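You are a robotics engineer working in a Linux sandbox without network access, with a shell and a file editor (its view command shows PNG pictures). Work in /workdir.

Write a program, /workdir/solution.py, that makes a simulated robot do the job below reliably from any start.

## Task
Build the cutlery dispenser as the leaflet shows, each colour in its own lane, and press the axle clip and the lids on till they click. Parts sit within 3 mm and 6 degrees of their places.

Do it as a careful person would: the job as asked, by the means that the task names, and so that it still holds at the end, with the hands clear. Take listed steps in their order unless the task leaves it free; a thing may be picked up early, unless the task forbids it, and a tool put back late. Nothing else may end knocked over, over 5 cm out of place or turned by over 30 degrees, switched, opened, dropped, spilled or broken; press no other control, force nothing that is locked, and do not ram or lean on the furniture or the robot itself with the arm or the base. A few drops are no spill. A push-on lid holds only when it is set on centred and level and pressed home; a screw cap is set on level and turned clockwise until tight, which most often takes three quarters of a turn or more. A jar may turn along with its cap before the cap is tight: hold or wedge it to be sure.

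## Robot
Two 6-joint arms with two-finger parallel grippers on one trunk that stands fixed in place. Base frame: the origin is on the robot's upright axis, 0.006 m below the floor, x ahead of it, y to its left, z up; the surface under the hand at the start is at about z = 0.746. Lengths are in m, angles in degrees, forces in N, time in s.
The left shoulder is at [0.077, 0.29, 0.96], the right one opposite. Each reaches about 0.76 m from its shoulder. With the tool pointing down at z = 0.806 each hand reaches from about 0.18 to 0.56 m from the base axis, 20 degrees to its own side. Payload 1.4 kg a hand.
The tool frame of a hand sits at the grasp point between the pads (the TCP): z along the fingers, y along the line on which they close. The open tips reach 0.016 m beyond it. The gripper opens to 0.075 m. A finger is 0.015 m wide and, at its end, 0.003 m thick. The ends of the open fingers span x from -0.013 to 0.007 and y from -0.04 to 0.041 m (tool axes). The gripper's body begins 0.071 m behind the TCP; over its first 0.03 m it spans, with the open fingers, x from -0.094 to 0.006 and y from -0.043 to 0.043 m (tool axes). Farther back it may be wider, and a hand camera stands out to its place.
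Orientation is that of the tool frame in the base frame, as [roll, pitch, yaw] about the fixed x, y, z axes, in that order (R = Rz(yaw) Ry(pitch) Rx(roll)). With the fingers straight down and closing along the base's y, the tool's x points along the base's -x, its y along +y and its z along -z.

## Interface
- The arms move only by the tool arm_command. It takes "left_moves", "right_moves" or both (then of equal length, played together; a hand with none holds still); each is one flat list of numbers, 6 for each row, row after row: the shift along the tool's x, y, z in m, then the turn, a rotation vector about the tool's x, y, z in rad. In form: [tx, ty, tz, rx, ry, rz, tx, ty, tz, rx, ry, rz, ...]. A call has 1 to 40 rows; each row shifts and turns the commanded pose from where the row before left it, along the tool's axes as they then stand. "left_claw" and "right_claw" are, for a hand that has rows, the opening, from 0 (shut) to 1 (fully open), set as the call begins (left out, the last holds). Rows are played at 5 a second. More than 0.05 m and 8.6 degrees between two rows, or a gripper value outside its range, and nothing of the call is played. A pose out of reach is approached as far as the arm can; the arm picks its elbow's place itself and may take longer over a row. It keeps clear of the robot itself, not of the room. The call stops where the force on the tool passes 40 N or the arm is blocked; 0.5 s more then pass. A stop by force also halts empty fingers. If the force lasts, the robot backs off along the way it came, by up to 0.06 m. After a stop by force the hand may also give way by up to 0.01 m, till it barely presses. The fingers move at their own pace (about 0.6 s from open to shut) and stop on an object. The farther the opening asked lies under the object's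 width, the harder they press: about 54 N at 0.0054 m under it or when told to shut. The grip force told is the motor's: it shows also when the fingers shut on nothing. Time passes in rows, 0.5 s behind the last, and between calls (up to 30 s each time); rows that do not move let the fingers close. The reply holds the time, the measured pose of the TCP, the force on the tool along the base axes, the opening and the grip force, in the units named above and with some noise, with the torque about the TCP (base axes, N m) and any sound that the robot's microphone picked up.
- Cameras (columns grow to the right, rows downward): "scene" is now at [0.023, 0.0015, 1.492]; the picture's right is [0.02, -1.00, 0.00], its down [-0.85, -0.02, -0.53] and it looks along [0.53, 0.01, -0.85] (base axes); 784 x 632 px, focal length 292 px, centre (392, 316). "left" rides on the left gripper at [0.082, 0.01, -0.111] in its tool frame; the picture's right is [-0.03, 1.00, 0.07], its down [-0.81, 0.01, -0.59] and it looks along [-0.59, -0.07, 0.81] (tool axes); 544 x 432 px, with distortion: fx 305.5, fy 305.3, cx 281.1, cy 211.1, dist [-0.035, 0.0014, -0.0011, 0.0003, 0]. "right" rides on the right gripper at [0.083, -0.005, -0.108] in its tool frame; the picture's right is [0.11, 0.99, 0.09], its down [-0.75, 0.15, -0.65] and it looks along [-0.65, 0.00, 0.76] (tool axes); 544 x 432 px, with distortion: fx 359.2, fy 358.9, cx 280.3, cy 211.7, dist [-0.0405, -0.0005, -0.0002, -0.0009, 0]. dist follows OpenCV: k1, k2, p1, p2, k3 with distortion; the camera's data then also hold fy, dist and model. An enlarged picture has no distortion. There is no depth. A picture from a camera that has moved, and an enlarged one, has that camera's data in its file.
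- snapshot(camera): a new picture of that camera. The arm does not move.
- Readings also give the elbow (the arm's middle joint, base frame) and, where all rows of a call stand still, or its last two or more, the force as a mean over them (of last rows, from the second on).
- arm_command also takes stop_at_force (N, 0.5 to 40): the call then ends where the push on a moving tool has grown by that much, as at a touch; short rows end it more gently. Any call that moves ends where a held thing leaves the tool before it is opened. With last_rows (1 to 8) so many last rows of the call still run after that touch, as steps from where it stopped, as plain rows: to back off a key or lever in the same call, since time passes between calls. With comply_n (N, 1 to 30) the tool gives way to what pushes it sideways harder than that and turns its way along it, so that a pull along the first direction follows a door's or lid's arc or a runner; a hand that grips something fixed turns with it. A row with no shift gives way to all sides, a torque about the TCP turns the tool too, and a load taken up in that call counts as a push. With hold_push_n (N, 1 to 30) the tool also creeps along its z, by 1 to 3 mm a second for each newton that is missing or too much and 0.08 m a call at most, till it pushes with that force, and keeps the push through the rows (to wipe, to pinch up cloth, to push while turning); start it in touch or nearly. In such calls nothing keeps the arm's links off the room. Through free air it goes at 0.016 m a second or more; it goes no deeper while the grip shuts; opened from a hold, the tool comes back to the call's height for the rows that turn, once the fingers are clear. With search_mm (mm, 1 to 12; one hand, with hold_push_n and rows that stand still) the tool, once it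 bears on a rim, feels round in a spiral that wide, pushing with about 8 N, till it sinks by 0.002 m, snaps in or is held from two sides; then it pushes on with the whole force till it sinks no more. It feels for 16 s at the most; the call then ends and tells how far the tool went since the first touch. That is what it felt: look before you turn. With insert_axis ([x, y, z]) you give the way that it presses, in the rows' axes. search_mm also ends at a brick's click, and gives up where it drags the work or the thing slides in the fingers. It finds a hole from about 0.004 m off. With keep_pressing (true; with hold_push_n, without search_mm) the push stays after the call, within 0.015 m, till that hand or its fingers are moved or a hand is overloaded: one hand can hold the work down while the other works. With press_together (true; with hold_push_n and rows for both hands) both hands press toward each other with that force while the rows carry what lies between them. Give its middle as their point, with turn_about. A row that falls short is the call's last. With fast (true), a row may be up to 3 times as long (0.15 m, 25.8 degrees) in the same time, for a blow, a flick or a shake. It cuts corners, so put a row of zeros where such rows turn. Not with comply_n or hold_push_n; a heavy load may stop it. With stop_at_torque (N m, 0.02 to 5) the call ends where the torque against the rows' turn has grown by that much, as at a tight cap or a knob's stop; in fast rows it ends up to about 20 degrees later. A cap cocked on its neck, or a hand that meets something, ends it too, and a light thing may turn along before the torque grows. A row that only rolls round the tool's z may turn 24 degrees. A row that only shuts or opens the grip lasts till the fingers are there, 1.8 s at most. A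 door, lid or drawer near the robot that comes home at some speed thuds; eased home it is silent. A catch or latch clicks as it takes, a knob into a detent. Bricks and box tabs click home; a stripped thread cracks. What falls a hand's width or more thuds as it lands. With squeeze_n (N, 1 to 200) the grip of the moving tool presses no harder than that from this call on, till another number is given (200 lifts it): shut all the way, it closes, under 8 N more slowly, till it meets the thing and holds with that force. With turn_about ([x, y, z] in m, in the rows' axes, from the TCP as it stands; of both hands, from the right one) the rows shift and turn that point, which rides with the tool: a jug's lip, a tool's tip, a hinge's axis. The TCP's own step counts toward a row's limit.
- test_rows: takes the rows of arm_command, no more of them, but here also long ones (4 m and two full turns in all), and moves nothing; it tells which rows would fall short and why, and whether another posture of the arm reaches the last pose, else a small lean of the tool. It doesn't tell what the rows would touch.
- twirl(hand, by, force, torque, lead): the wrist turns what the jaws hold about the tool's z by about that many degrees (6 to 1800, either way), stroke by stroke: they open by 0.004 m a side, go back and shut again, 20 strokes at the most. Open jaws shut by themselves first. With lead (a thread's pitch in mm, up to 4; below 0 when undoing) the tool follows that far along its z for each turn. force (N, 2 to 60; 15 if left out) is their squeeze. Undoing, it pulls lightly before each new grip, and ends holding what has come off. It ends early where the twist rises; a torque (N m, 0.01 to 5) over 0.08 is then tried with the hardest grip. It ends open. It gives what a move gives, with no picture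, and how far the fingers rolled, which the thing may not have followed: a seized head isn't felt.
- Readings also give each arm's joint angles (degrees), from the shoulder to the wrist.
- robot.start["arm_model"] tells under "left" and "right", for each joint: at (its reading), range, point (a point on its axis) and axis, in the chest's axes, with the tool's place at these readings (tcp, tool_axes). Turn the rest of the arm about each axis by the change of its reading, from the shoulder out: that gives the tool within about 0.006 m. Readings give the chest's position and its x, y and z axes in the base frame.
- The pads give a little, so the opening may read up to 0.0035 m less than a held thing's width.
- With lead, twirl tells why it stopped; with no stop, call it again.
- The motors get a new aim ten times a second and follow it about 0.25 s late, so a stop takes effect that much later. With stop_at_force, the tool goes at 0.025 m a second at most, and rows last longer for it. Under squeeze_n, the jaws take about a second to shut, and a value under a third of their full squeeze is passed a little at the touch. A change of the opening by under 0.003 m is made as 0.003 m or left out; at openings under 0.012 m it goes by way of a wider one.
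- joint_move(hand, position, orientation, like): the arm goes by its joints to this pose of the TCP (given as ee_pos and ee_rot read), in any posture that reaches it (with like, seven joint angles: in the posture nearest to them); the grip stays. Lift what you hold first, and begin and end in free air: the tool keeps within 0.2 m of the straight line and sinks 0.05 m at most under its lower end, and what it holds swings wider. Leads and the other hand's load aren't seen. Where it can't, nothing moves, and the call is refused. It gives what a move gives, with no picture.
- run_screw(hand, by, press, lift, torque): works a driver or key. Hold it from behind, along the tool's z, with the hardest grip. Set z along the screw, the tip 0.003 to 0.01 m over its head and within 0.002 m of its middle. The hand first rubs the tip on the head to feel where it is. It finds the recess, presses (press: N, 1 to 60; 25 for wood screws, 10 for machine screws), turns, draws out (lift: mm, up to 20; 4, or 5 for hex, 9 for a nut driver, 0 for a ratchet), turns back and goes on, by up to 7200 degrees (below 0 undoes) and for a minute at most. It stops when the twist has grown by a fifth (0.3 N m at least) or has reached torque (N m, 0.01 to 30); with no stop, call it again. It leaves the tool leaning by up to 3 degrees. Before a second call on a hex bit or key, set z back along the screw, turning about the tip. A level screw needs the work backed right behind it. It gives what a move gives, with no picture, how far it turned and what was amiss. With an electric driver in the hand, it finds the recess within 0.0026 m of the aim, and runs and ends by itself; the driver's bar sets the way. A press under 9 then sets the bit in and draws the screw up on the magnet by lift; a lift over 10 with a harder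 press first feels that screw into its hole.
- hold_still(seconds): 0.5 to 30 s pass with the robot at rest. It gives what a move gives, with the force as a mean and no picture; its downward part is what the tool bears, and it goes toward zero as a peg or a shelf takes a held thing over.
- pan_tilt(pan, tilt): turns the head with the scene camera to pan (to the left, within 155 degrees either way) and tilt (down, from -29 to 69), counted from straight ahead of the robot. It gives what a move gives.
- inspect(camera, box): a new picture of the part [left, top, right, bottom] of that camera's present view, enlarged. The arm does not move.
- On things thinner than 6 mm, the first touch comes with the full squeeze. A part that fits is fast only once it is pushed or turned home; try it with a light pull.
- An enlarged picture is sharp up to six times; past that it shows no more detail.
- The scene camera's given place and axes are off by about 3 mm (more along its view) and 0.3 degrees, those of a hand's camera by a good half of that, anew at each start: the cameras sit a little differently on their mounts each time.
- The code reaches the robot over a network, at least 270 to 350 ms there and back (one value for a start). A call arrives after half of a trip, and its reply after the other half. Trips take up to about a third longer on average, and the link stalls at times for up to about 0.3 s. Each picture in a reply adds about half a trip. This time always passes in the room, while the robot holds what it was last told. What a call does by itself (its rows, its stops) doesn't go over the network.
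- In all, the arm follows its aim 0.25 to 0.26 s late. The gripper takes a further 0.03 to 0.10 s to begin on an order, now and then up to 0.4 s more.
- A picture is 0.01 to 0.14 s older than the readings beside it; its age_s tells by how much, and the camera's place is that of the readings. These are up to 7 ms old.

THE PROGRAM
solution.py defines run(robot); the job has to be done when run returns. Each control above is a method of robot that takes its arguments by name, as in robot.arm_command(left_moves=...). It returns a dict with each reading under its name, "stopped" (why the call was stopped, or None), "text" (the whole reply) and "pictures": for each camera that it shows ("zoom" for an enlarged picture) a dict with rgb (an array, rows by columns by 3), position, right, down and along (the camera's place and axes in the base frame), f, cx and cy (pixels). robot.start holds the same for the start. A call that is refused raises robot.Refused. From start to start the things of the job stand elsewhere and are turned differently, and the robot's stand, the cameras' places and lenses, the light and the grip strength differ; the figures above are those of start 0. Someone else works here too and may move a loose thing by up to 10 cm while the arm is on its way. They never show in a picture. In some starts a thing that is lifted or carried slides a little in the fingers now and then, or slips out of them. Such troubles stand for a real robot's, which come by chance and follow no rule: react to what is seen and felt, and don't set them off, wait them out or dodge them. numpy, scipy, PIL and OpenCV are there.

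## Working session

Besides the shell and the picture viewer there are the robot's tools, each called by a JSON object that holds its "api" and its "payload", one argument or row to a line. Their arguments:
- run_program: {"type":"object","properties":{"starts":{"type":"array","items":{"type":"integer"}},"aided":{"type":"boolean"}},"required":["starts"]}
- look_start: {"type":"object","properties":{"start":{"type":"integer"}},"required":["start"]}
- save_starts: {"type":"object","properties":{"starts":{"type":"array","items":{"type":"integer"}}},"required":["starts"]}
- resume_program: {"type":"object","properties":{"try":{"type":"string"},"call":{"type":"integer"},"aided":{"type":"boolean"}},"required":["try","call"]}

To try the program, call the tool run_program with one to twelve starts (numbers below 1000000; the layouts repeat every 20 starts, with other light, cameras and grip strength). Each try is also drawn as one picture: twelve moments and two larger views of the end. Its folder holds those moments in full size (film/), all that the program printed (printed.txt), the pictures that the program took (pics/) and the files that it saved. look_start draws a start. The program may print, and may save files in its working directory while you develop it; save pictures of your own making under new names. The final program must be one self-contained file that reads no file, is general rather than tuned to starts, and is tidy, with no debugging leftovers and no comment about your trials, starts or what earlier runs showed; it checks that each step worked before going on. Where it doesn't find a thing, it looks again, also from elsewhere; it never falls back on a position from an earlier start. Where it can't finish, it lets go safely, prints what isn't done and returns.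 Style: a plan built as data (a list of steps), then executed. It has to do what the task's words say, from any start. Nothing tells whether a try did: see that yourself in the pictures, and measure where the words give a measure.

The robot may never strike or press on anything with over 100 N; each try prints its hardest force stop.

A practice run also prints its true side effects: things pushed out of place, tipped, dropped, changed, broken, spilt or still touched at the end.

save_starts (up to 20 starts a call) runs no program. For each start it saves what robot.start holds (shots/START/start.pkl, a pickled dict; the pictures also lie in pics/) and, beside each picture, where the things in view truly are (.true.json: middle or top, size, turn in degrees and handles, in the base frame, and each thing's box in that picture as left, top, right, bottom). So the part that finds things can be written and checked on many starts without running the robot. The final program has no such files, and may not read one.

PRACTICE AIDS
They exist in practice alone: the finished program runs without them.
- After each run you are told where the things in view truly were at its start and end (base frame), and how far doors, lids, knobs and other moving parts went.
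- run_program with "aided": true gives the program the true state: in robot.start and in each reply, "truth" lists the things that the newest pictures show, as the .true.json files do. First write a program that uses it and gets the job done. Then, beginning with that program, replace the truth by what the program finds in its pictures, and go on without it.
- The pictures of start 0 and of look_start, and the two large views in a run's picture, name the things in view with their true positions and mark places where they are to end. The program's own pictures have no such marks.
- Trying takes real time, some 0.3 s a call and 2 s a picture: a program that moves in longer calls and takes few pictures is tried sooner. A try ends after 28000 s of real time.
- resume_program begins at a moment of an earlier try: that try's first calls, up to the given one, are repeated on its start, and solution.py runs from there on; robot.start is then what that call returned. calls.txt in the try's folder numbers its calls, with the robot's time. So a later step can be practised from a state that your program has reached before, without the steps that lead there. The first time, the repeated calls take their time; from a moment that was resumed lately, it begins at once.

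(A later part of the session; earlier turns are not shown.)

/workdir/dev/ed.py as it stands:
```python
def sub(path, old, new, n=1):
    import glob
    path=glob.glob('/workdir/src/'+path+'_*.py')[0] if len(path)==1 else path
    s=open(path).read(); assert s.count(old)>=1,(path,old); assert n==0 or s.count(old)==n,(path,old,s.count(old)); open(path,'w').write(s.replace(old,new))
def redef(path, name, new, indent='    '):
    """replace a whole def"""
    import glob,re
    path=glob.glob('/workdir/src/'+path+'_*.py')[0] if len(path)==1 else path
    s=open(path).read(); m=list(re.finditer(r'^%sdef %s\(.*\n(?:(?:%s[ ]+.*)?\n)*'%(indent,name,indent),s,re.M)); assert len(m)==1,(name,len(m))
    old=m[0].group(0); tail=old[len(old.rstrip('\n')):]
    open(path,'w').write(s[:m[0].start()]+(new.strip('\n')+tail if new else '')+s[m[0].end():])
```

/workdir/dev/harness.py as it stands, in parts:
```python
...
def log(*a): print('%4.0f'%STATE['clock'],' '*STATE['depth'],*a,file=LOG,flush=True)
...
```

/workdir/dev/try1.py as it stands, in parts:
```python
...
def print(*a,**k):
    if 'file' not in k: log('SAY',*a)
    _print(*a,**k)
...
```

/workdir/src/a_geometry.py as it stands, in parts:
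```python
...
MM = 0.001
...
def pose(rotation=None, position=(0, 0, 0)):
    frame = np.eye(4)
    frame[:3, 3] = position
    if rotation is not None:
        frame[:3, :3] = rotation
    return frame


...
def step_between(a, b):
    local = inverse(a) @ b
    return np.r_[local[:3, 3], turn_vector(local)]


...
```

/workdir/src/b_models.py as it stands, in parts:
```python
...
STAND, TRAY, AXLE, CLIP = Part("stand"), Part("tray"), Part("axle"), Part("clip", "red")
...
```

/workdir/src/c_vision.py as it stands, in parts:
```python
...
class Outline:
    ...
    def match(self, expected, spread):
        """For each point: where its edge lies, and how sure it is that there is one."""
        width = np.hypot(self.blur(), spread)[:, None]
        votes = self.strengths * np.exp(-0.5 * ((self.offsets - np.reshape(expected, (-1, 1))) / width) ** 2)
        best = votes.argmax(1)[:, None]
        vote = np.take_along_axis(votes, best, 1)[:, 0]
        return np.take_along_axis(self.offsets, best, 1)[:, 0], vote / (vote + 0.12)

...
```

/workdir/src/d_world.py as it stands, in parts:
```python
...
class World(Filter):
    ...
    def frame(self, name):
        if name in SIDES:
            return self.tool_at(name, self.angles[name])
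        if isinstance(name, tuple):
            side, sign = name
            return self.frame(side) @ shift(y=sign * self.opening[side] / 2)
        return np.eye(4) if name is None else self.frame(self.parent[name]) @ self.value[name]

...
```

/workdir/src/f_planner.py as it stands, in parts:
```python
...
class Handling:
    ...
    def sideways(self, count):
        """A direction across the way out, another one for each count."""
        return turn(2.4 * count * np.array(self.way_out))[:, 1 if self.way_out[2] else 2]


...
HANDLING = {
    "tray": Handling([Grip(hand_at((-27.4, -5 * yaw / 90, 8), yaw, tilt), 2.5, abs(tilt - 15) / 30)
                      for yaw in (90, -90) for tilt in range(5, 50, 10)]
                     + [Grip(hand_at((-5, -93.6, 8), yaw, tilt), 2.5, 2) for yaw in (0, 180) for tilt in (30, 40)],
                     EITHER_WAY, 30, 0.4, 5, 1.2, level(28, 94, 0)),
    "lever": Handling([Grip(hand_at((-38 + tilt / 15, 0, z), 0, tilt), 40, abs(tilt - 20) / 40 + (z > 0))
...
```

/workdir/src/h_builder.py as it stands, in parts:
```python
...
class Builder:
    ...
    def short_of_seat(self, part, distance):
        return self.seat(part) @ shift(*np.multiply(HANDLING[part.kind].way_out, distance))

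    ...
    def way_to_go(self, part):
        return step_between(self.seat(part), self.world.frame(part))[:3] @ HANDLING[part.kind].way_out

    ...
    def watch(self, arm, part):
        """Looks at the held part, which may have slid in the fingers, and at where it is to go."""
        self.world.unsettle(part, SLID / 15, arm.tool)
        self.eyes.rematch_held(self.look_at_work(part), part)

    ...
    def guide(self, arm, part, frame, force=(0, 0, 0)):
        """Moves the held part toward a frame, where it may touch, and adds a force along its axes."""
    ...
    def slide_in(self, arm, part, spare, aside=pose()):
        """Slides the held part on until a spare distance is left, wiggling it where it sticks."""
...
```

```bash
cd /workdir && ./lg 033_start47 665 812 'fit #.* stand|settled' | grep -v 'mv r' | awk '!(/fit #/ && ++n%2)' | cut -c1-110 | head -90
```

```text
 673 mv l 30 F [-4 6 -4] [-1.3 -1.8 64.3 -0.3 0.2 -0.2]
 673 post_lookout left blue magazine 0.0000
 678 fit #144 blue maga 0.70 (s0.71/90 r0.77/154 l0.66/85) d1.8 a0.7
 678 watch [-2.7 1.1 63.2 0.1 0.7 0.5] sd [0.5 0.5 0.4 0.2 0.2 0.3]
 683 mv l 8 F [6 -6 0] [1.2 -0.6 25.9 -0.1 0 0.3]
 683 fit #147 blue maga 0.82 (s0.80/55 r0.79/216 l0.89/85) d1.4 a0.5
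 683 watch [1.3 -0.7 23.9 -0.1 -0.1 0.5] sd [0.4 0.4 0.4 0.2 0.2 0.2]
 687 mv l 2 F [4 -4 -2] [-3 2 19.4 0.5 0.7 0.3]
 688 mv l 2 F [4 -3 -1] [-1.4 0.8 21.1 0.5 0.4 -0.3]
 690 mv l 2 F [2 -1 -2] [-0.1 0.2 21.9 0.4 0.1 -0.2]
 692 mv l 2 F [1 -1 -3] [-0.2 0 22.1 0.3 0.1 -0.1]
 694 mv l 2 F [4 -4 -2] [1.7 -1.5 24.9 -0.1 -0.3 0]
 695 mv l 2 F [6 -6 -2] [0.5 -0.9 28 -0.1 -0.3 0]
 695 fit #150 blue maga 0.82 (s0.79/49 r0.81/216 l0.87/84) d1.4 a0.3
 695 watch [0.5 -1.4 26.5 -0.2 -0.2 0] sd [0.4 0.4 0.4 0.2 0.2 0.2]
 699 mv l 2 F [6 -4 -2] [-0.5 0.1 26.4 0.2 -0.1 -0.2]
 699 fit #153 blue maga 0.81 (s0.76/50 r0.76/216 l0.88/86) d0.5 a0.2
 699 watch [0 0.2 26.1 0.1 -0.3 -0.1] sd [0.4 0.3 0.3 0.2 0.2 0.2]
 703 mv l 2 T0 F [-6 5 -3] [1.2 -0.2 17.2 0.3 0 0]
 704 mv l 2 T0 F [-4 5 -1] [0.8 -0.7 16.9 0.1 0.1 0.2]
 704 slide_in left blue magazine 0.0000 [0 0 0]
 706 mv l 2 T0 F [-4 3 1] [0.9 -0.8 16.2 0.2 0.1 0.2]
 708 mv l 2 T0 F [-2 2 1] [2 -1.1 15.9 0.2 0 0.2]
 709 mv l 2 T1 F [-5 6 1] [3.8 -0.2 14.5 0.4 -0.3 0.4]
 711 mv l 2 T2 F [1 -2 5] [4.6 -0.1 13.9 0.5 -0.3 0.2]
 712 mv l 2 T2 F [2 1 4] [4.3 -3 14 0.2 -0.4 0]
 714 mv l 2 T2 F [0 -3 5] [11.7 1.9 12 0.5 -2 1.3]
 714 fit #156 blue maga 0.78 (s0.55/41 r0.74/176 l0.84/86) d3.3 a1.1
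 714 watch [14 3.2 14.7 0.6 -2.9 1.7] sd [0.4 0.4 0.4 0.2 0.2 0.2]
 719 mv l 6 T0 F [4 -5 -2] [-2.2 -0.9 38.9 -0.2 0.2 -0.2]
 719 fit #159 blue maga 0.80 (s0.75/75 r0.81/196 l0.86/84) d3.4 a1.1
 719 watch [-4.4 -2.6 35.1 -0.1 0.8 -0.5] sd [0.4 0.3 0.3 0.2 0.2 0.2]
 723 mv l 3 F [6 -6 -1] [-0.7 -2.2 24.5 -0.3 -0.1 -0.1]
 723 fit #162 blue maga 0.82 (s0.76/53 r0.79/218 l0.89/85) d0.4 a0.2
 723 watch [-1.2 -2.3 24.1 -0.3 0 -0.2] sd [0.4 0.3 0.3 0.1 0.2 0.2]
 727 mv l 2 F [6 -5 -1] [0.1 -1.8 24.9 -0.2 -0.2 0]
 729 mv l 2 F [4 -4 -2] [-5.7 3.5 21.3 0.9 0.9 0.2]
 730 mv l 2 F [6 -6 -1] [1.9 -0.4 26.3 0.1 -0.6 0.1]
 732 mv l 2 F [2 -2 -2] [-1.2 -0.5 21.1 0.1 0 -0.2]
 734 mv l 2 F [3 -3 -2] [-1.7 -0.5 21.9 0.1 0.1 -0.2]
 735 mv l 2 F [4 -3 -2] [2.8 -2.7 31.3 -0.6 -1.2 -0.1]
 735 fit #165 blue maga 0.82 (s0.69/47 r0.81/216 l0.89/85) d0.5 a0.3
 735 watch [2.7 -3 30.7 -0.6 -1.1 -0.1] sd [0.4 0.3 0.3 0.1 0.2 0.2]
 739 mv l 2 F [-3 2 -1] [-2.7 0.8 23 0.1 0.2 0.1]
 741 mv l 2 F [-5 4 -2] [-3 1.2 18.8 0.3 0.4 0.2]
 743 mv l 2 F [1 -1 -2] [-0.9 0.2 22.7 0.1 -0.1 0.2]
 744 mv l 2 F [3 -2 -3] [-0.9 0.1 22.9 0 -0.1 0.1]
 746 mv l 2 F [4 -5 -2] [1.6 -1.5 27.5 -0.3 -0.8 0.1]
 748 mv l 2 F [3 -3 -2] [0.1 -1.4 30 -0.4 -0.6 0]
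 748 fit #168 blue maga 0.84 (s0.76/50 r0.83/216 l0.89/85) d0.4 a0.1
 748 watch [-0.2 -1.4 29.3 -0.4 -0.5 0] sd [0.4 0.3 0.3 0.1 0.2 0.2]
 751 mv l 2 F [1 -1 0] [-3.3 -0.3 22.2 -0.1 0.3 -0.2]
 753 mv l 2 F [-4 4 -1] [0.5 -1.7 24.1 -0.4 -0.5 -0.1]
 755 mv l 2 F [4 -4 -2] [1.5 -1.1 34.2 -0.4 -1.2 -0.2]
 756 mv l 2 F [-3 3 0] [-0.5 -0.9 30.4 -0.5 -0.8 -0.1]
 758 mv l 2 F [-3 3 0] [-0.6 -1 24.2 -0.4 -0.5 0]
 760 mv l 2 T0 F [-3 3 -1] [-1.1 0.2 15.5 0 0 0.2]
 761 mv l 2 T0 F [-6 6 -1] [2.2 -1.6 17.6 -0.3 -0.6 0.2]
 761 slide_in left blue magazine 0.0000 [-1 -1 0]
 763 mv l 2 T0 F [-6 6 2] [2.1 -1.6 16.9 -0.2 -0.5 0.1]
 764 mv l 2 T0 F [-4 4 2] [2 -1.7 16.5 -0.2 -0.5 0.1]
 766 mv l 2 T1 F [-4 3 3] [2.4 -1.8 16.5 -0.2 -0.4 0.1]
 768 mv l 2 T2 F [-4 5 4] [1.6 -1.9 15.6 -0.1 -0.1 0]
 769 mv l 2 T2 F [-5 8 4] [1.4 -4.6 15.6 -0.4 0 -0.1]
 771 mv l 2 T2 F [0 0 3] [3.3 2.7 13.5 0.7 -0.2 0.9]
 771 fit #171 blue maga 0.78 (s0.61/52 r0.75/195 l0.85/86) d4.1 a1.6
 771 watch [5.6 3.4 16.6 0.6 -1.2 1.3] sd [0.4 0.3 0.4 0.2 0.2 0.2]
 776 mv l 5 T0 F [1 -1 -3] [-3.9 1.8 38.2 0.4 0.5 0.1]
 776 fit #174 blue maga 0.82 (s0.70/82 r0.83/213 l0.87/84) d3.8 a1.0
 776 watch [-5.9 -0.4 35.6 0.3 1.2 -0.4] sd [0.4 0.3 0.3 0.1 0.2 0.2]
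 780 mv l 3 F [0 0 0] [-2.7 -0.3 18.9 0.2 0.9 -0.3]
 780 fit #177 blue maga 0.79 (s0.74/68 r0.73/217 l0.88/84) d0.9 a0.4
 780 watch [-2 0.3 19.5 0.2 0.6 -0.2] sd [0.4 0.3 0.3 0.1 0.2 0.2]
 784 mv l 2 F [-1 -1 -3] [0 1.5 18.2 0.2 0.1 0.1]
 785 mv l 2 F [6 -5 -3] [0.2 1.1 18.8 0.1 0.1 0.1]
 787 mv l 2 F [0 -2 -3] [0 1.2 18.8 0.1 0.1 0.1]
 788 mv l 2 F [2 -3 -2] [1.6 -1.8 28.5 -0.7 -0.5 -0.4]
 790 mv l 2 F [-1 0 0] [-1.9 2.2 18 0.1 0.3 0.1]
 792 mv l 2 F [2 -3 -2] [2.5 -0.2 29.2 -0.6 -1 0]
 792 fit #180 blue maga 0.81 (s0.69/53 r0.82/216 l0.87/84) d2.4 a0.7
 792 watch [1.1 -0.5 26 -0.6 -0.3 -0.1] sd [0.4 0.3 0.3 0.1 0.2 0.2]
 796 mv l 2 T0 F [-3 4 0] [0.6 0 20.1 -0.4 -0.1 0]
 798 mv l 2 T0 F [-2 1 0] [0.6 0.4 16.8 -0.3 0 0]
 798 slide_in left blue magazine 0.0000 [1 0 0]
 799 mv l 2 T0 F [-4 3 2] [1.6 1.3 15.8 0 -0.2 0.3]
 801 mv l 2 T0 F [-4 3 3] [1.5 1.1 15.6 0 -0.1 0.3]
 803 mv l 2 T1 F [-10 7 3] [1.2 1.7 14.9 0.1 -0.1 0.2]
 804 mv l 2 T2 F [-3 2 -1] [-2.2 2.4 -2.4 0.5 1.3 0.3]
 804 centre left blue magazine
 804 fit #183 blue maga 0.80 (s0.74/51 r0.77/141 l0.86/84) d2.1 a1.0
```

```bash
cd /workdir && sed -n 1,135p src/f_planner.py
```

```text
# ---------------------------------------------------------------- grips and ways

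@dataclass(frozen=True, eq=False)
class Grip:
    """Where the fingertips' lower corner lies on a part (kit millimetres) and how the hand stands."""
    corner: np.ndarray
    width: float
    cost: float
    play: float = 0.012

    def tool(self, world):
        return world.sized(self.corner) @ shift(*-FINGER_CORNER)

    def swing(self, world, skew):
        """How the part moves when fingers that come askew by that angle close on it."""
        pivot = shift(*self.tool(world)[:3, 3])
        return pivot @ spin(z=skew) @ inverse(pivot)

    def slid_to(self, world, held):
        """This grip as it is now, with the part at that frame in the tool's axes."""
        corner = inverse(held) @ shift(*FINGER_CORNER)
        return Grip(pose(corner[:3, :3], corner[:3, 3] / world.scale / MM), self.width, 0, self.play)

    def fits(self, world, opening):
        """Whether shut fingers that read this opening can have the part between them."""
        return opening > 0.3 * MM and abs(opening + MM - self.width * world.scale * MM) < 3.5 * MM

    def opening(self, world):
        return min(self.width * world.scale * MM + self.play, FULL_OPENING)


@dataclass(frozen=True)
class Hold:
    cost: float
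    side: str
    grip: Grip
    likeness: np.ndarray
    skew: float = 0.0


@dataclass(frozen=True)
class Handling:
    grips: list
    likenesses: list     # the turns that leave the part as it is
    squeeze: float       # N
    weight: float        # N
    depth: float         # how far the part sinks into its seat, in kit millimetres
    tolerance: float     # how well it has to be lined up for that, in millimetres
    leading: np.ndarray  # its points that have to be lined up
    dip: float = 0.0     # without a lead-in, one side goes first, by a roll of so many degrees, and finds its wall
    catch: float = 0.0   # how far short of its seat it stops without a push, in millimetres
    leeway: float = 2.3  # how far off it may seem when it is in its seat, in millimetres
    way_out: tuple = (0, 0, 1)
    makeshifts: tuple = ()  # grips that only serve to pick the part up or to pass it on

    @property
    def any_grips(self):
        return [*self.grips, *self.makeshifts]

    def sideways(self, count):
        """A direction across the way out, another one for each count."""
        return turn(2.4 * count * np.array(self.way_out))[:, 1 if self.way_out[2] else 2]


def pinches(axes, tilts, width, cost=6):
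    """Grips that close along the y of some axes with the pads' middle at their origin, the hand either way round."""
    return [Grip(axes @ spin(y=180 - tilt) @ spin(z=roll) @ shift(6, 0, 6), width, cost) for tilt in tilts for roll in (0, 180)]


EITHER_WAY = [pose(), spin(z=180)]

HANDLING = {
    "tray": Handling([Grip(hand_at((-27.4, -5 * yaw / 90, 8), yaw, tilt), 2.5, abs(tilt - 15) / 30)
                      for yaw in (90, -90) for tilt in range(5, 50, 10)]
                     + [Grip(hand_at((-5, -93.6, 8), yaw, tilt), 2.5, 2) for yaw in (0, 180) for tilt in (30, 40)],
                     EITHER_WAY, 30, 0.4, 5, 1.2, level(28, 94, 0)),
    "lever": Handling([Grip(hand_at((-38 + tilt / 15, 0, z), 0, tilt), 40, abs(tilt - 20) / 40 + (z > 0))
                       for z in (-3, 2) for tilt in range(5, 60, 5)],
                      [pose()], 200, 0.2, 21, 0.9, level(6, 20, -6), dip=3.5,
                      makeshifts=(*pinches(pose(), range(0, 360, 20), 40), *pinches(shift(-38, 0, 8), range(0, 360, 20), 40),
                                  *pinches(shift(y=-12) @ spin(x=90), (-30, 0, 30), 17.4),
                                  *pinches(shift(y=12) @ spin(x=-90), (-30, 0, 30), 17.4))),
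    "axle": Handling([Grip(hand_at((0, y, z), 90, tilt), width, cost + abs(tilt - 40) / 20) for tilt in (30, 35, 40, 45)
                      for y, z, width, cost in ((100, -7, 6, 0), (90, -4.5, 6, 4), (-12, -7, 17.4, 2))],
                     [spin(y=roll) for roll in range(0, 360, 10)], 200, 0.5, AXLE_LENGTH, 0.7,
                     np.array([[0, AXLE_LENGTH, 0]] * 9 + [[0, 0, 0]]), way_out=(0, -1, 0)),
    "clip": Handling([Grip(hand_at((tilt / 10 - 3, 0, 28.5), 0, tilt), 5.8, tilt / 40) for tilt in range(0, 60, 5)]
                     + [Grip(hand_at((0, tilt / 7 - 6.5, 28), 90, tilt), 21.8, 4 + tilt / 40) for tilt in range(0, 50, 10)],
                     EITHER_WAY, 200, 0.05, 13, 0.7, level(8, 1, 3), catch=3.5,
                     makeshifts=(*pinches(shift(0, -4.2, 18) @ spin(z=90), (85, 90, 95), 21.8),
                                 *pinches(shift(-3, 0, 14), (90, 120, 150, 180), 5.8))),
    "magazine": Handling([Grip(hand_at((x, 0, 84), 0, tilt), 43.8, abs(x) / 15 + tilt / 60)
                          for x in (0, -15, -30, -45, -60) for tilt in range(30, 90, 5)],
                         EITHER_WAY, 200, 1.5, 22, 1.0, level(86, 20, 0), leeway=5),
    "lid": Handling([Grip(hand_at((x, 0, 3), 0, tilt), 49.6, abs(x) / 60 + tilt / 60)
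                     for x in (-30, -50, -70) for tilt in range(20, 80, 5)],
                    EITHER_WAY, 35, 0.3, LID_SKIRT, 0.7, level(88, 22, 0), catch=4),
}

PRESSES = [Grip(hand_at((0, 0, LID_HEIGHT), yaw, tilt), 0, tilt / 8, 0)
           for yaw in range(-90, 90, 15) for tilt in range(10, 80, 5)]

BACKDROP = Shape([box((235, 300), (-700, 700), (0, 350))], spacing=40)


def raised(frame, height):
    return shift(z=height) @ frame


def drawn_up(tool, distance):
    """The tool's frame after it has risen without moving toward either finger."""
    return shift(*distance * unit(UP - tool[2, 1] * tool[:3, 1] - 0.01 * tool[:3, 2])) @ tool


def drawn_back(tool, distance):
    """The tool's frame after it has moved back along the middle of its fingers."""
    return tool @ shift(*distance * unit([-0.2, 0, -1]))


def resting(side):
    return hand_at((0.22, 0.52 if side == "left" else -0.52, 1.0))


class Planner:
    """Chooses grips and finds ways that keep the arms and their loads clear of everything."""

    ENOUGH = 0.025
    HANDOVER_COST = 4

    def __init__(self, world):
        self.world = world

    def obstacles(self, side, without=()):
```

```bash
cd /workdir && cat src/e_arm.py
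```

```text
# ---------------------------------------------------------------- moving an arm

class Setback(Exception):
    """Something went wrong that another try may put right."""


class Arm:
    """Moves one arm through postures, allowing for the give and the friction of its joints."""

    STIFFNESS = np.array([80.0, 80, 80, 10, 10, 10])
    FRICTION = np.array([0.3, 0.05, 0.4, 0.5, 0.58, 0.58]) * DEG
    FRICTION_BY_LEVER = np.array([0, 2.9, 1.0, 4.0, 0, 0]) * DEG
    JERKINESS = np.array([0.13, 0.1, 0.25, 0.08, 0.08, 0.08]) * DEG
    MOST_BIAS = np.array([0, 2, 2, 3, 2, 0.5]) * DEG
    JOINT_SETS = np.array(list(itertools.product((0, 1), repeat=6)))
    EMPTY = 0.0, np.zeros(3)
    NO_THRUST = np.zeros(3), np.zeros(3)

    def __init__(self, robot, world, side):
        self.robot, self.world, self.side = robot, world, side
        self.chain = world.chain[side]
        self.aim = self.angles.copy()
        self.extra_friction, self.bias = np.zeros(6), np.zeros(6)
        self.pressure = np.zeros(6)
        self.load = self.EMPTY
        self.heard_click = False

    def __str__(self):
        return f"{self.side} arm"

    @property
    def angles(self):
        return self.world.angles[self.side]

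    @property
    def tool(self):
        return self.world.frame(self.side)

    @property
    def opening(self):
        return self.world.opening[self.side]

    def _read(self, reply):
        self.reply = reply
        self.heard_click |= any(sound in reply["text"] for sound in ("click", "snap"))
        for side in SIDES:
            self.world.read_arm(side, reply)

    def jump(self, frame):
        """Lets the robot find its own way to a frame of the readings."""
        turns = Rotation.from_matrix(frame[:3, :3]).as_euler("xyz", degrees=True)
        self._read(self.robot.joint_move(hand=self.side, position=frame[:3, 3].tolist(), orientation=turns.tolist()))
        self.aim = self.chain.solve(frame)

    def send(self, aims, opening=None, **options):
        rows = []
        for aim in aims:
            distance, angle = gap(self.chain.tool(self.aim), self.chain.tool(aim))
            frames = self.chain.tool(np.linspace(self.aim, aim, 2 + int(max(distance / 0.045, angle / (7.5 * DEG)))))
            rows += [step_between(a, b) for a, b in zip(frames, frames[1:])]
            self.aim = aim
        if opening is not None:
            options[f"{self.side}_claw"] = float(np.clip(opening / FULL_OPENING, 0, 1))
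        for first in range(0, len(rows), 40):
            moves = {f"{self.side}_moves": np.ravel(rows[first:first + 40]).tolist()}
            self._read(self.robot.arm_command(**moves, **options))
            stopped, fell_short = self.reply["stopped"], "out of reach" in self.reply["text"]
            if stopped or fell_short:
                self.stand_fast()
            if stopped or (fell_short and len(aims) > 1):
                raise Setback(f"the {self.side} arm was stopped: {stopped or 'out of reach'}")

    def stand_fast(self):
        """Makes the present posture the aim, from which further rows count."""
        self.aim, self.pressure = self.angles.copy(), np.zeros(6)
        with contextlib.suppress(self.robot.Refused):
            self.jump(self.chain.tool(self.angles))

    def set_fingers(self, opening, squeeze=200):
        self.send([self.aim], opening, squeeze_n=squeeze)

    def give(self, angles, force, point):
        """How far the joints' aims must lead for the tool to exert a force at one of its points."""
        screws = self.chain.screws(angles)
        return screws.T @ np.r_[force, np.cross(carry(self.chain.tool(angles), point), force)] / self.STIFFNESS

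    def _lead(self, angles):
        weight, centre = self.load
        return self.bias + self.give(angles, weight * UP, centre)

    def follow(self, postures, opening=None, thrust=None):
        """Goes through postures, one a row.

        In touch with something, a thrust (a force and a point of the tool) is given, and a joint that
        fell short tries harder. In free air there is none, and the arm learns from where its joints end up.
        """
        reached, sense = self.angles.copy(), np.zeros(6)
        far = np.abs(postures[-1] - reached).max() > 10 * DEG
        self.extra_friction *= 0.6 if far else 1
        band = self.FRICTION + self.FRICTION_BY_LEVER * np.abs(self.world.levers(self.side, postures[-1])) + self.extra_friction
        strain = self.aim - self.angles - self._lead(self.angles) - self.pressure
        drag = np.clip(strain, -1.1 * band, 1.1 * band)
        insistence = 0 if thrust is None else 0.7 * DEG
        pressures = np.linspace(self.pressure, self.give(reached, *(thrust or self.NO_THRUST)), len(postures) + 1)[1:]
        aims = []
        for posture, self.pressure in zip(postures, pressures):
            moving = np.abs(posture - reached) > 0.05 * DEG
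            sense = np.where(moving, np.sign(posture - reached), sense)
            drag = np.where(moving, sense * np.clip(sense * strain, band, band + insistence), drag)
            reached = np.where(moving, posture, reached)
            aims.append(reached + self._lead(reached) + drag + self.pressure)
        self.send(np.clip(aims + aims[-1:] * 2, *self.chain.limits.T), opening)
        if thrust is None:
            short = np.clip(reached - self.angles, -DEG, DEG) * np.abs(sense)
            self.bias = np.clip(self.bias + (0.4 if far else 0.3) * short, -self.MOST_BIAS, self.MOST_BIAS)
            self.extra_friction += (0.15 if far else 0.3) * short * sense
            self.extra_friction = np.clip(self.extra_friction, -0.3 * band, 0.6 * DEG)

    def travel(self, postures, opening=None, pace=0.04):
        """Goes by the joints from posture to posture, easing in and out of each."""
        path = [self.angles]
        for posture in postures:
            distance, angle = gap(self.chain.tool(path[-1]), self.chain.tool(posture))
            shares = np.linspace(0, 1, 3 + int(1.3 * max(distance / pace, angle / (7 * DEG))))[1:, None]
            path += list(path[-1] + (posture - path[-1]) * (shares - 0.1 * np.sin(2 * math.pi * shares)))
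        self.follow(path[1:], opening)

    def line(self, target, pace):
        """The postures on the straight way to a frame."""
        start = self.tool
        distance, angle = gap(start, target)
        shares = np.linspace(0, 1, 2 + int(max(distance, 0.15 * angle) / pace))[1:]
        postures = self.world.posture(self.side, np.array([nudged(start, step_between(start, target) * share)
                                                           for share in shares]))
        if self.chain.slack(postures).min() < -2:
            raise Setback(f"the {self.side} arm does not reach")
        return postures

    def glide(self, target, pace=0.008, thrust=None):
        self.follow(self.line(target, pace), thrust=thrust)

    def correction(self, target, points, weights):
        """How far some points of the tool are off, and the joint step that best puts it right.

        A joint moves in jerks, so only those take part whose help is worth more than their jerk.
        """
        now, wanted = carry(self.tool, points), carry(target, points)
        screws = self.chain.screws(self.angles)
        rates = (screws[:3].T + np.cross(screws[3:].T, carry(self.chain.tool(self.angles), points)[:, None])) @ weights.T
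        rates = np.vstack([np.vstack(rates.transpose(0, 2, 1)) / math.sqrt(len(points)), 0.015 * screws[3:]])
        miss = ((wanted - now) @ weights.T).ravel() / math.sqrt(len(points))
        errors = np.r_[miss, 0.015 * turn_vector(target @ inverse(self.tool))]
        sizes = np.linalg.norm(rates, axis=0)
        used = rates * self.JOINT_SETS[:, None]
        steps = np.linalg.solve(used.transpose(0, 2, 1) @ used + np.diag((0.05 * sizes) ** 2),
                                (errors @ used)[..., None])[..., 0]
        left = (((errors - steps @ rates.T) ** 2).sum(1) + ((0.05 * sizes * steps) ** 2).sum(1)
                + self.JOINT_SETS @ (self.JERKINESS * sizes) ** 2)
        return np.linalg.norm(miss), steps[1 + left[1:].argmin()]

    def nudge(self, step, thrust=None):
        self.follow([self.angles + step / 2, self.angles + step], thrust=thrust)

    def settle(self, target, points, weights, tolerance, tries=6):
        """Brings some points of the tool to where they are with the tool at the target."""
        miss, step = self.correction(target, points, weights)
        for tried in range(tries):
            if miss < tolerance:
                break
            if miss > max(0.02 - 0.005 * tried, 0.006):
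                raise Setback(f"the {self.side} arm is not where it was sent")
            self.nudge(step)
            miss, step = self.correction(target, points, weights)
        return miss

    def push(self, target, force, point, rows=3):
        """Holds the tool toward a frame and adds a force at one of its points."""
        self.follow(np.linspace(self.angles, self.line(target, 1.0)[-1], rows + 1)[1:], thrust=(force, point))
```

```bash
cd /workdir && cat > dev/si.py <<'E'
# stats of slide_in: per call, number of moves and the path
import sys,glob,re,os
for d in sorted(glob.glob('/workdir/runs/%s*'%sys.argv[1])):
    L=open(d+'/log.txt').read().split('\n'); out=[]; cur=None
    for l in L:
        m=re.match(r' *(\d+) +(\S+) ?(.*)',l)
        if not m: continue
        if m[2]=='slide_in': cur=[re.sub(r'(left|right|green|orange|blue) ','',m[3])[:3],int(m[1]),0]; out.append(cur)
        elif m[2]=='mv' and cur: cur[2]+=1
        elif m[2] not in('fit','watch','TEXT'): cur=None
    print(os.path.basename(d)[9:],' '.join('%s@%d:%d'%tuple(o) if o[2]>5 else '%s:%d'%(o[0],o[2]) for o in out))
E
python3 dev/si.py 033
```

```text
41 tra:1 lev:2 lev:2 lev:2 axl@508:6 axl@550:7 cli:1 mag:3 mag@843:7 mag:3 lid:0 lid:0 lid:0
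45 tra:0 lev:2 lev:2 lev:3 axl@458:6 axl@496:7 cli:1 mag:4 mag:4 mag:4 lid:1 lid:1 lid:1
46 tra:1 tra:1 lev:2 lev:2 lev:2 axl@462:6 axl@503:7 cli:1 mag:2 mag:3 mag:4 lid:0 lid:1 lid:5
47 tra:1 lev:3 lev:2 lev:2 axl@481:6 axl@517:12 cli:2 mag@704:14 mag@761:14 mag:4 mag:3 mag@950:10 mag:2 lid:0 lid:0 lid:0
49 tra:3 tra:2 tra:3 tra:2 lev:4 lev:5 lev:2 axl@532:7 axl@578:13 cli:1 mag:4 mag:4 mag:2 lid:1 lid:0 lid:0
51 tra:1 tra:1 lev:0 lev:2 lev:2 lev:0 axl@481:6 axl@520:7 cli:4 mag:2 mag:2 mag:3 lid:0 lid:0 lid:0
56 tra:1 lev:3 lev:4 lev:1 lev:2
57 tra:0 tra:1 lev:2 lev:2 lev:2 axl@473:6 axl@512:7 axl:1 cli@619:10 cli:1 mag@773:9 mag:5 mag:4 mag@988:14 mag@1029:14 mag:5 lid:0 lid:0 lid@1463:9 lid:1
```

```bash
cd /workdir && for a in "033_start57 984 1002" "033_start57 1025 1043" "033_start57 1066 1082" "033_start57 770 790" "033_start47 947 968" "033_start41 840 856"; do echo $a; ./lg $a 'fit #|settled|slide_in|let_go|fingers|check|found' | sed -E 's/mv (.) [0-9]+ /\1 /' | cut -c1-100; done
```

```text
033_start57 984 1002
 987 l T0 F [-1 0 -1] [0.6 -1.1 23.3 0.1 0.3 -0.1]
 988 l T0 F [-2 1 -1] [0.6 -0.9 21.1 0.2 0.4 -0.1]
 990 l T0 F [-3 2 -1] [2.3 -0.9 20.1 0.3 0.1 0]
 992 l T0 F [-2 2 1] [2.1 -1.2 19.7 0.2 0.1 0.2]
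 993 l T1 F [0 0 2] [3.3 -0.9 19.3 0.2 -0.1 0.3]
 995 l T2 F [-1 0 2] [2.4 -0.6 18.6 0.4 0.1 0.2]
 997 l T2 F [-2 2 5] [4.4 -4.3 20.8 -0.2 -0.3 -0.1]
 998 l T2 F [-2 0 5] [5.3 -1.2 20.6 0.2 -0.4 0.2]
 998 watch [6.3 -1 22.9 0.5 -0.8 0.6] sd [0.6 0.3 0.5 0.1 0.2 0.1]
033_start57 1025 1043
1028 l T0 F [0 1 0] [-1.4 -0.7 26.4 -0.4 0.1 -0.2]
1029 l T0 F [-2 1 -1] [1.8 -2.4 21.6 -0.6 -0.3 -0.2]
1031 l T0 F [-2 1 -1] [1.9 -1 20.7 -0.5 -0.3 0.3]
1032 l T0 F [0 0 1] [1.6 -1.1 20.7 -0.5 -0.2 0.3]
1034 l T1 F [-3 1 0] [1.8 -1 20.6 -0.5 -0.2 0.3]
1036 l T2 F [0 1 2] [1.1 -0.7 19.7 -0.4 -0.1 0.2]
1037 l T2 F [-2 2 1] [0.7 -10.6 20.6 -2 0 -1]
1039 l T2 F [0 -1 3] [5 -2.5 21.1 -0.8 -1 0.3]
1039 watch [4.1 -4.1 22.6 -0.9 -0.2 0.4] sd [0.7 0.3 0.5 0.1 0.3 0.1]
033_start57 1066 1082
1068 l T0 F [-2 1 -2] [0.2 0.5 20.9 0.6 0.4 -0.2]
1070 l T0 F [-2 1 0] [0.6 0.6 20.1 0.6 0.3 -0.1]
1072 l T0 F [-4 1 1] [1.4 0.3 19.4 0.5 0.2 -0.1]
1073 l T0 F [-4 0 3] [1.1 0.3 18.8 0.5 0.3 0]
1075 l T1 F [-4 0 4] [1.2 0.5 18.7 0.5 0.3 0]
1076 l T2 F [0 -2 1] [-1.3 1.3 0.6 0.8 1.6 0.5]
1078 l T0 F [-2 0 0] [0.2 0.8 0.4 0.8 1.4 0.5]
1078 centre left green magazine
1078 watch [-0.3 0.9 0.9 0.8 1.3 0.4] sd [0.7 0.3 0.5 0.1 0.3 0.1]
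033_start57 770 790
 772 r T0 F [0 -1 -1] [-0.4 -0.2 20.5 0.4 0.7 0.1]
 773 r T0 F [-1 0 0] [0.5 0.1 19.7 0.5 0.5 0.1]
 775 r T0 F [-2 -1 2] [0.6 0 19.6 0.4 0.5 0.2]
 776 r T0 F [-3 -2 4] [0.7 -0.2 18.1 0.3 0.5 0]
 778 r T1 F [-9 -3 2] [1.1 -0.9 17.7 0.2 0.5 -0.1]
 780 r T2 F [-5 -4 4] [-0.3 1.4 17 0.2 0.6 0.1]
 782 r T2 F [-7 -1 5] [0.9 -3 16.9 -0.6 0.5 0]
 783 r T2 F [-8 -3 5] [-0.1 1.3 16.5 -0.1 0.6 0.1]
 783 watch [0.6 1.7 19 0.1 0.1 0.1] sd [0.4 0.3 0.4 0.1 0.2 0.2]
 788 r T0 F [0 0 -5] [-4.6 -2.1 32.3 -0.2 0.8 -0.3]
 788 watch [-6.3 -1.5 30.7 -0.3 1.2 -0.2] sd [0.4 0.3 0.4 0.1 0.2 0.2]
033_start47 947 968
 947 l F [5 -3 -1] [0.4 0.1 24.2 0.1 0.1 0]
 949 l T0 F [0 -1 0] [0.5 -0.1 20.5 0.1 0.1 0.1]
 950 l T0 F [-3 2 0] [0.2 -0.1 17.3 0.1 0.3 0.1]
 952 l T0 F [-2 1 0] [3.6 -1.3 16.5 -0.1 -0.2 0.2]
 954 l T0 F [-3 2 1] [3.1 -1 16.1 0 -0.1 0]
 955 l T1 F [-6 4 2] [3 -0.9 15.7 0 -0.1 0.1]
 957 l T2 F [-4 2 2] [4 -0.3 14.9 0.1 0 0]
 958 l T2 F [-1 2 3] [4 -3 15.3 -0.2 0 -0.2]
 960 l T2 F [0 0 2] [4.4 1.9 15.1 0.4 -0.1 0.5]
 960 watch [7.1 1.6 17.1 0.3 -1.1 0.6] sd [0.7 0.3 0.7 0.1 0.3 0.2]
 964 l T0 F [3 -1 -2] [-3.9 0.4 33.4 0.2 0.8 0.1]
 964 watch [-5.9 1.6 30.6 0.3 1.3 0.2] sd [0.7 0.3 0.7 0.1 0.3 0.2]
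 967 l F [7 -4 -2] [-0.3 -0.6 25.9 0 0 0.1]
 967 watch [-0.5 -1.3 25.2 0 0.1 0] sd [0.7 0.3 0.7 0.1 0.3 0.2]
033_start41 840 856
 841 l T0 F [-1 1 0] [-0.2 -1.4 22.2 0.5 -0.2 -0.2]
 843 l T0 F [-2 0 0] [0.3 -1.4 18.8 0.7 -0.1 -0.2]
 844 l T0 F [0 0 0] [1.5 -1.4 15.6 0.8 -0.2 0]
 846 l T0 F [-2 1 -1] [-0.1 -0.5 8.8 1 0.3 0]
 848 l T0 F [-2 1 0] [1 -0.6 2.7 1.3 0.3 0.1]
 850 l T0 F [-3 2 0] [1.3 -0.5 2.5 1.3 0.3 0.1]
 851 l T0 F [-5 5 2] [1.1 -0.3 2 1.4 0.3 0]
 853 l T1 F [-4 2 2] [1 -0.2 1.9 1.4 0.3 0.1]
 854 l T2 F [-3 3 2] [0.6 0.2 1.3 1.4 0.4 0.1]
 854 centre left orange magazine
 854 watch [0.7 -0.6 2.4 1.4 0.4 0.1] sd [1.3 1.2 1 0.2 0.7 0.8]
```

```bash
cd /workdir && grep -h 'SEATED.*magazine' runs/03*/log.txt | sed -E 's/.*(True|False) //; s/true//; s/[][]//g' | python3 -c "
import sys,numpy as np
np.set_printoptions(precision=1,suppress=True)
a=np.loadtxt(sys.stdin); a=a[(abs(a[:,6:9])<10).all(1)]; print(len(a)); print(np.percentile(a[:,[0,1,2,5,6,7,8]],[0,10,50,90,100],axis=0))"; sed -n 1,60p src/b_models.py | grep -vE '^$' | cut -c1-160 | head -56
```

```text
36
[[-0.8 -1.  -1.2 -0.4 -0.6 -2.6 -0.4]
 [-0.5 -0.7 -0.7 -0.3 -0.5 -0.9 -0.2]
 [ 0.   0.  -0.3 -0.   0.1  0.   0.3]
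 [ 0.6  0.6  0.2  0.2  0.8  0.9  1.2]
 [ 1.4  1.1  1.1  0.5  1.9  1.2  2.2]]
# ---------------------------------------------------------------- the kit
# Millimetres at the kit's nominal size. The stand's x runs to its back, from the lever slots' rear wall.
COLOURS = ("green", "orange", "blue")
LANES = (66.1, 0.0, -66.1)
FRONT, SIDE, DECK, TOP = -33.6, 105.0, 56.0, 77.7
BORE_X, BORE_Z = -9.55, 65.0
POCKET_FRONT, POCKET_BACK = 14.9, 192.5
TRAY_X, TRAY_Z = -65.7, 7.2
MAGAZINE_HEIGHT, LID_HEIGHT, LID_SKIRT, CLIP_HEIGHT, AXLE_LENGTH = 109.4, 15.1, 8.0, 42.0, 227.5
def lane_label(lane):
    """The coloured frame on the stand's front that tells a lane's colour."""
    return rectangle([FRONT], (lane - 23.3, lane + 23.3), (30.7, 53.9))
def stand_shape():
    def between_lanes(half):
        borders = [-SIDE] + [lane + sign * half for lane in LANES[::-1] for sign in (-1, 1)] + [SIDE]
        return zip(borders[::2], borders[1::2])
    wide, walls, rim = (-SIDE, SIDE), (DECK, TOP), (TRAY_Z, 12.2)
    boss = [(0, DECK), (0, TOP), (-17.2, TOP), (FRONT, 64.7), (FRONT, DECK)]
    pieces = [box((FRONT, 198), wide, (0, DECK)), box((0, POCKET_FRONT), wide, walls),
              box((POCKET_BACK, 198), wide, walls), box((-25.4, 6.5), (SIDE, 124), (39.4, 55.1)),
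              box((-101.5, FRONT), wide, (0, TRAY_Z)), box((-101.5, -97.8), wide, rim),
              box((-97.8, FRONT), (97, SIDE), rim), box((-97.8, FRONT), (-97, -SIDE), rim)]
    pieces += [box((POCKET_FRONT, POCKET_BACK), y, walls) for y in between_lanes(22.8)]
    pieces += [prism(boss, y) for y in between_lanes(20.6)]
    pieces += [box((FRONT, -18.9), (lane - 20.6, lane + 20.6), (DECK, 64.5)) for lane in LANES]
    return Shape(pieces, [lane_label(lane) for lane in LANES] + [ring(3.4, y, BORE_X, BORE_Z) for y in wide])
def lever_shape():
    wide = (-20, 20)
    hub = prism(rounded(8.7, 8.7, 3.2, 0)[:, :2], wide)
    return Shape([hub, box((-37.3, -8), wide, (0.2, 6.6)), box((-42.5, -37.3), wide, (0.2, 25))], spacing=1)
def magazine_shape():
    body = np.vstack([level(85.4, 19.6, 0), level(87.7, 21.9, 3), level(87.7, 21.9, MAGAZINE_HEIGHT)])
    windows = [rectangle((-49.7, 49.7), [y], (31.5, 88.1)) for y in (-21.9, 21.9)]
    return Shape([body], [level(86, 20.2, MAGAZINE_HEIGHT)] + windows)
def clip_shape():
    thick = (-2.9, 2.9)
    prong = np.array([(2.5, 12.8), (10.55, 12.8), (9.1, 0), (3.8, 0), (2.5, 1.4)])
    flank = np.array([(10.55, 12.8), (10.9, 16), (10.9, CLIP_HEIGHT)])
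    return Shape([prism(prong, thick), prism(prong * [-1, 1], thick), prism([*flank, *flank * [-1, 1]], thick)], spacing=1)
SHAPES = {
    "stand": stand_shape(),
    "lever": lever_shape(),
    "magazine": magazine_shape(),
    "lid": Shape([box((-90.7, 90.7), (-24.8, 24.8), (0, LID_HEIGHT))], spacing=1.5),
```

```bash
cd /workdir && cat > tmp/e.py <<'E'
exec(open('dev/ed.py').read())
redef('h','slide_in','''    def slide_in(self, arm, part, spare, aside=pose()):
        """Slides the held part on until a spare distance is left. Where it sticks, it is centred and wiggled."""
        handling, depth, stalls = HANDLING[part.kind], self.depth(part), 0
        way_out, centring = np.array(handling.way_out), np.zeros(3)
        while self.way_to_go(part) > spare + (1.5 if stalls else 0.5) * MM:
            if stalls == 6:
                return False
            to_go = self.way_to_go(part)
            stride = 0.005 if stalls else np.clip(depth - to_go, 0.005, 0.007 + depth / 15)
            off_line = step_between(self.short_of_seat(part, to_go) @ aside, self.world.frame(part))[:3] / MM
            centring = np.clip(centring - 0.3 * np.clip(off_line, -3, 3), -2.5, 2.5) * (stalls > 0 and part != AXLE)
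            urge = min(stalls, 4) * (0.3 * (stalls > 1) * handling.sideways(stalls) + (0.4 + 3 * depth) * way_out)
            self.guide(arm, part, self.short_of_seat(part, max(to_go - stride, spare - 0.002)) @ aside, centring - urge)
            if stalls == 5 or (stalls > 1 and part == AXLE):
                self.watch(arm, part)
            stalls = stalls + 1 if self.way_to_go(part) > to_go - max(MM, 0.3 * min(stride, to_go - spare)) else 0
        return True
''')
E
python3 tmp/e.py; ./lg 033_start57 1270 1390 'fit #.* stand|settled|mv ' | cut -c1-130 | head -40;  ./lg 033_start49 650 756 'fit #|settled' | sed -E 's/mv (.) [0-9]+ /\1 /; s/ sd .*//' | cut -c1-100 | head -60
```

```text
1270 fingers (0, 35) 0.0528 33.9
1270 lift right
1274 TEXT ['stopped in row 5 (right hand): the held thing left the tool; the commanded pose is now the measured one'] stopped in r
1275 SAY press on the orange lid: the right arm was stopped: stopped in row 5 (right hand): the held thing left the tool; the comm
1275 recover
1276 fingers (0, 35) 0.0 12.0
1278 press_on orange lid
1278 fetch orange lid
1278 take_stock
1283 grasp orange lid right 1.0 grip([-70 0 3] z[0.77 0 -0.64] c2.0)
1293 fit #285 orange li 0.85 (r0.86/102) d0.4 a0.1
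1295 fit #286 orange li 0.83 (r0.81/91) d0.2 a0.1
1298 fit #287 orange li 0.81 (r0.81/70) d0.4 a0.0
1302 close_on right orange lid grip([-70 0 3] z[0.77 0 -0.64] c2.0)
1303 fingers (0, 35) 0.0528 32.6
1303 lift right
1308 insert right orange lid
1317 post_lookout right orange lid 0.0000
1322 fit #288 orange li 0.78 (r0.74/70 l0.82/121) d0.9 a0.7
1322 fit #288 orange li 0.78 (r0.74/70 l0.82/121) d1.0 a0.8
1322 watch [-4.8 -0.1 49.4 -0.7 0.6 -0.1] sd [0.6 0.9 0.5 0.4 0.3 0.6]
1327 fit #290 orange li 0.80 (r0.76/70 l0.85/120) d0.7 a0.4
1327 fit #290 orange li 0.81 (r0.77/70 l0.85/120) d0.9 a0.4
1327 watch [-0.7 4 17.4 0.1 -0.2 0.3] sd [0.5 0.7 0.5 0.3 0.3 0.4]
1338 fit #292 orange li 0.77 (r0.77/70 l0.74/120) d0.1 a0.1
1338 fit #292 orange li 0.77 (r0.75/70 l0.74/120) d0.3 a0.3
1338 watch [-1.3 0 12.7 -0.9 -0.2 0] sd [0.5 0.6 0.5 0.2 0.3 0.4]
1350 fit #294 orange li 0.75 (r0.76/70 l0.71/120) d0.1 a0.0
1350 fit #294 orange li 0.76 (r0.77/70 l0.72/120) d0.1 a0.1
1350 watch [-0.6 0.6 12.9 -0.7 -0.4 0.1] sd [0.5 0.6 0.5 0.2 0.2 0.3]
1355 slide_in right orange lid 0.0040 [0 0 0]
1355 let_go right orange magazine
1356 fingers (np.float64(0.06500531895406012),) 0.0648 0.0
1359 fit #296 orange li 0.75 (s0.74/27 r0.70/94 l0.82/91) d2.7 a0.6
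1359 fit #296 orange li 0.75 (s0.74/27 r0.71/94 l0.81/91) d2.9 a0.7
1359 found orange lid [-0.1 -0.7 1.9 -0.8 -0.5 -0.2]
1372 fingers (0.022,) 0.0222 0.0
1372 fit #299 orange li 0.77 (s0.88/127 r0.63/105) d0.5 a0.2
1372 fit #299 orange li 0.75 (s0.87/127 r0.61/111) d0.8 a0.5
1372 found orange lid [0.1 -0.4 2.2 -0.7 -0.6 0]
 653 r F [0 0 1] [-114.9 -423.4 -33.8 1.1 0.4 141.7]
 653 watch [-115.1 -423.1 -33.6 1.2 0.3 141.5]
 656 r F [1 -1 1] [-110.7 -421.9 -48 0.2 -0.2 141.9]
 657 r F [0 -1 2] [-112.1 -422.6 -49.8 0.5 0.1 142.1]
 659 r T0 F [-1 0 5] [-112.7 -423.4 -52.6 0.5 0.4 142]
 661 r T0 F [-2 -1 8] [-112.5 -423.3 -52.7 0.3 0.6 142.2]
 661 let_go right table
 663 fingers (np.float64(0.018243301741961437),) 0.0179 0.0
 666 r F [1 0 -2] 
 666 take_stock
 674 r F [0 0 -2] 
 674 grasp clip left 0.6 grip([1 0 28] z[0.64 0 -0.77] c1.0)
 685 l F [0 0 1] 
 687 l F [0 0 1] 
 690 l F [0 0 2] 
 692 l F [0 2 1] 
 694 l F [2 -3 -1] 
 694 close_on left clip grip([1 0 28] z[0.64 0 -0.77] c1.0)
 695 fingers (0, 200) 0.0059 53.1
 695 lift left
 697 l T0 F [0 0 -2] [-110.7 -423.8 -45.2 -0.1 0.3 -38.7]
 698 l T0 F [-1 1 -3] [-109.8 -425.2 -30.3 -0.2 0.2 -38.7]
 700 l T0 F [0 0 -2] [-110.7 -424.2 -11 -0.2 0.2 -38.7]
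 700 insert left clip
 710 l F [0 -1 1] [0.4 -5 58.5 -0.2 -0.3 -0.4]
 710 post_lookout left clip 0.0000
 717 r F [-4 -2 -1] 
 717 watch [-0.1 -4.6 62.2 -0.1 -1.1 -0.5]
 722 l F [-2 0 3] [2.3 -2.2 24.4 0 -0.6 -0.4]
 722 watch [2 -2.5 24.5 0 -0.5 -0.6]
 726 l F [-3 0 5] [1.8 -1.8 24.2 0.1 -0.4 -0.5]
 727 l F [-6 2 7] [1.8 -1.8 23.9 0.1 -0.4 -0.5]
 729 l F [-4 0 7] [1.6 -1.7 23.8 0.1 -0.4 -0.5]
 730 l F [-4 1 7] [1.6 -1.4 23.7 0.2 -0.4 -0.5]
 732 l F [-6 1 8] [1.6 -1.4 23.3 0.2 -0.4 -0.5]
 734 l F [0 -2 2] [-2.3 2.7 2.2 1.2 1.8 0.2]
 734 watch [-2.3 2.1 2.2 1.2 1.5 0.1]
 737 l F [4 -2 -1] [-2.9 1 12.7 0.6 1 0.1]
 739 l F [4 -2 -1] [-2 0.2 14.6 0.3 0.5 0.2]
 740 l F [2 -1 -1] [-1.5 -0.6 15.3 0 0.4 0.2]
 742 l F [4 -1 -1] [0.1 -0.4 18.9 0.2 -0.2 0]
 742 watch [0 0.4 18 0.2 -0.3 -0.1]
 745 l T0 F [-1 1 1] [-0.9 0 3.2 0.1 0.6 0.2]
 747 l T0 F [3 -1 -1] [-0.2 0.3 9.7 0.1 0.1 0.1]
 747 slide_in left clip 0.0035 [0 0 0]
 749 TEXT ['heard: snap'] None
 749 l T0 F [-7 1 3] [-0.9 0 -0.2 0 0.8 0.3]
 749 bear_down left [534 170 847] [0.02 0 0.03]
 751 l T0 F [-7 2 7] [-1.1 -0.1 -0.5 0 0.9 0.3]
 751 push l [0 0 0] F [-7.2, 2.2, 6.8] tip [536.4 169 814.3] rot [0 0.1 -0.1] [-1.1 -0.1 -0.5 0 0.9 
 751 let_go left stand
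 753 fingers (np.float64(0.01824303430278001),) 0.0178 0.1
 756 l F [0 0 -3] 
 756 CHECKPOINT put_in_blue magazine call 390
 756 put_in blue magazine
 756 fetch blue magazine
 756 take_stock
```

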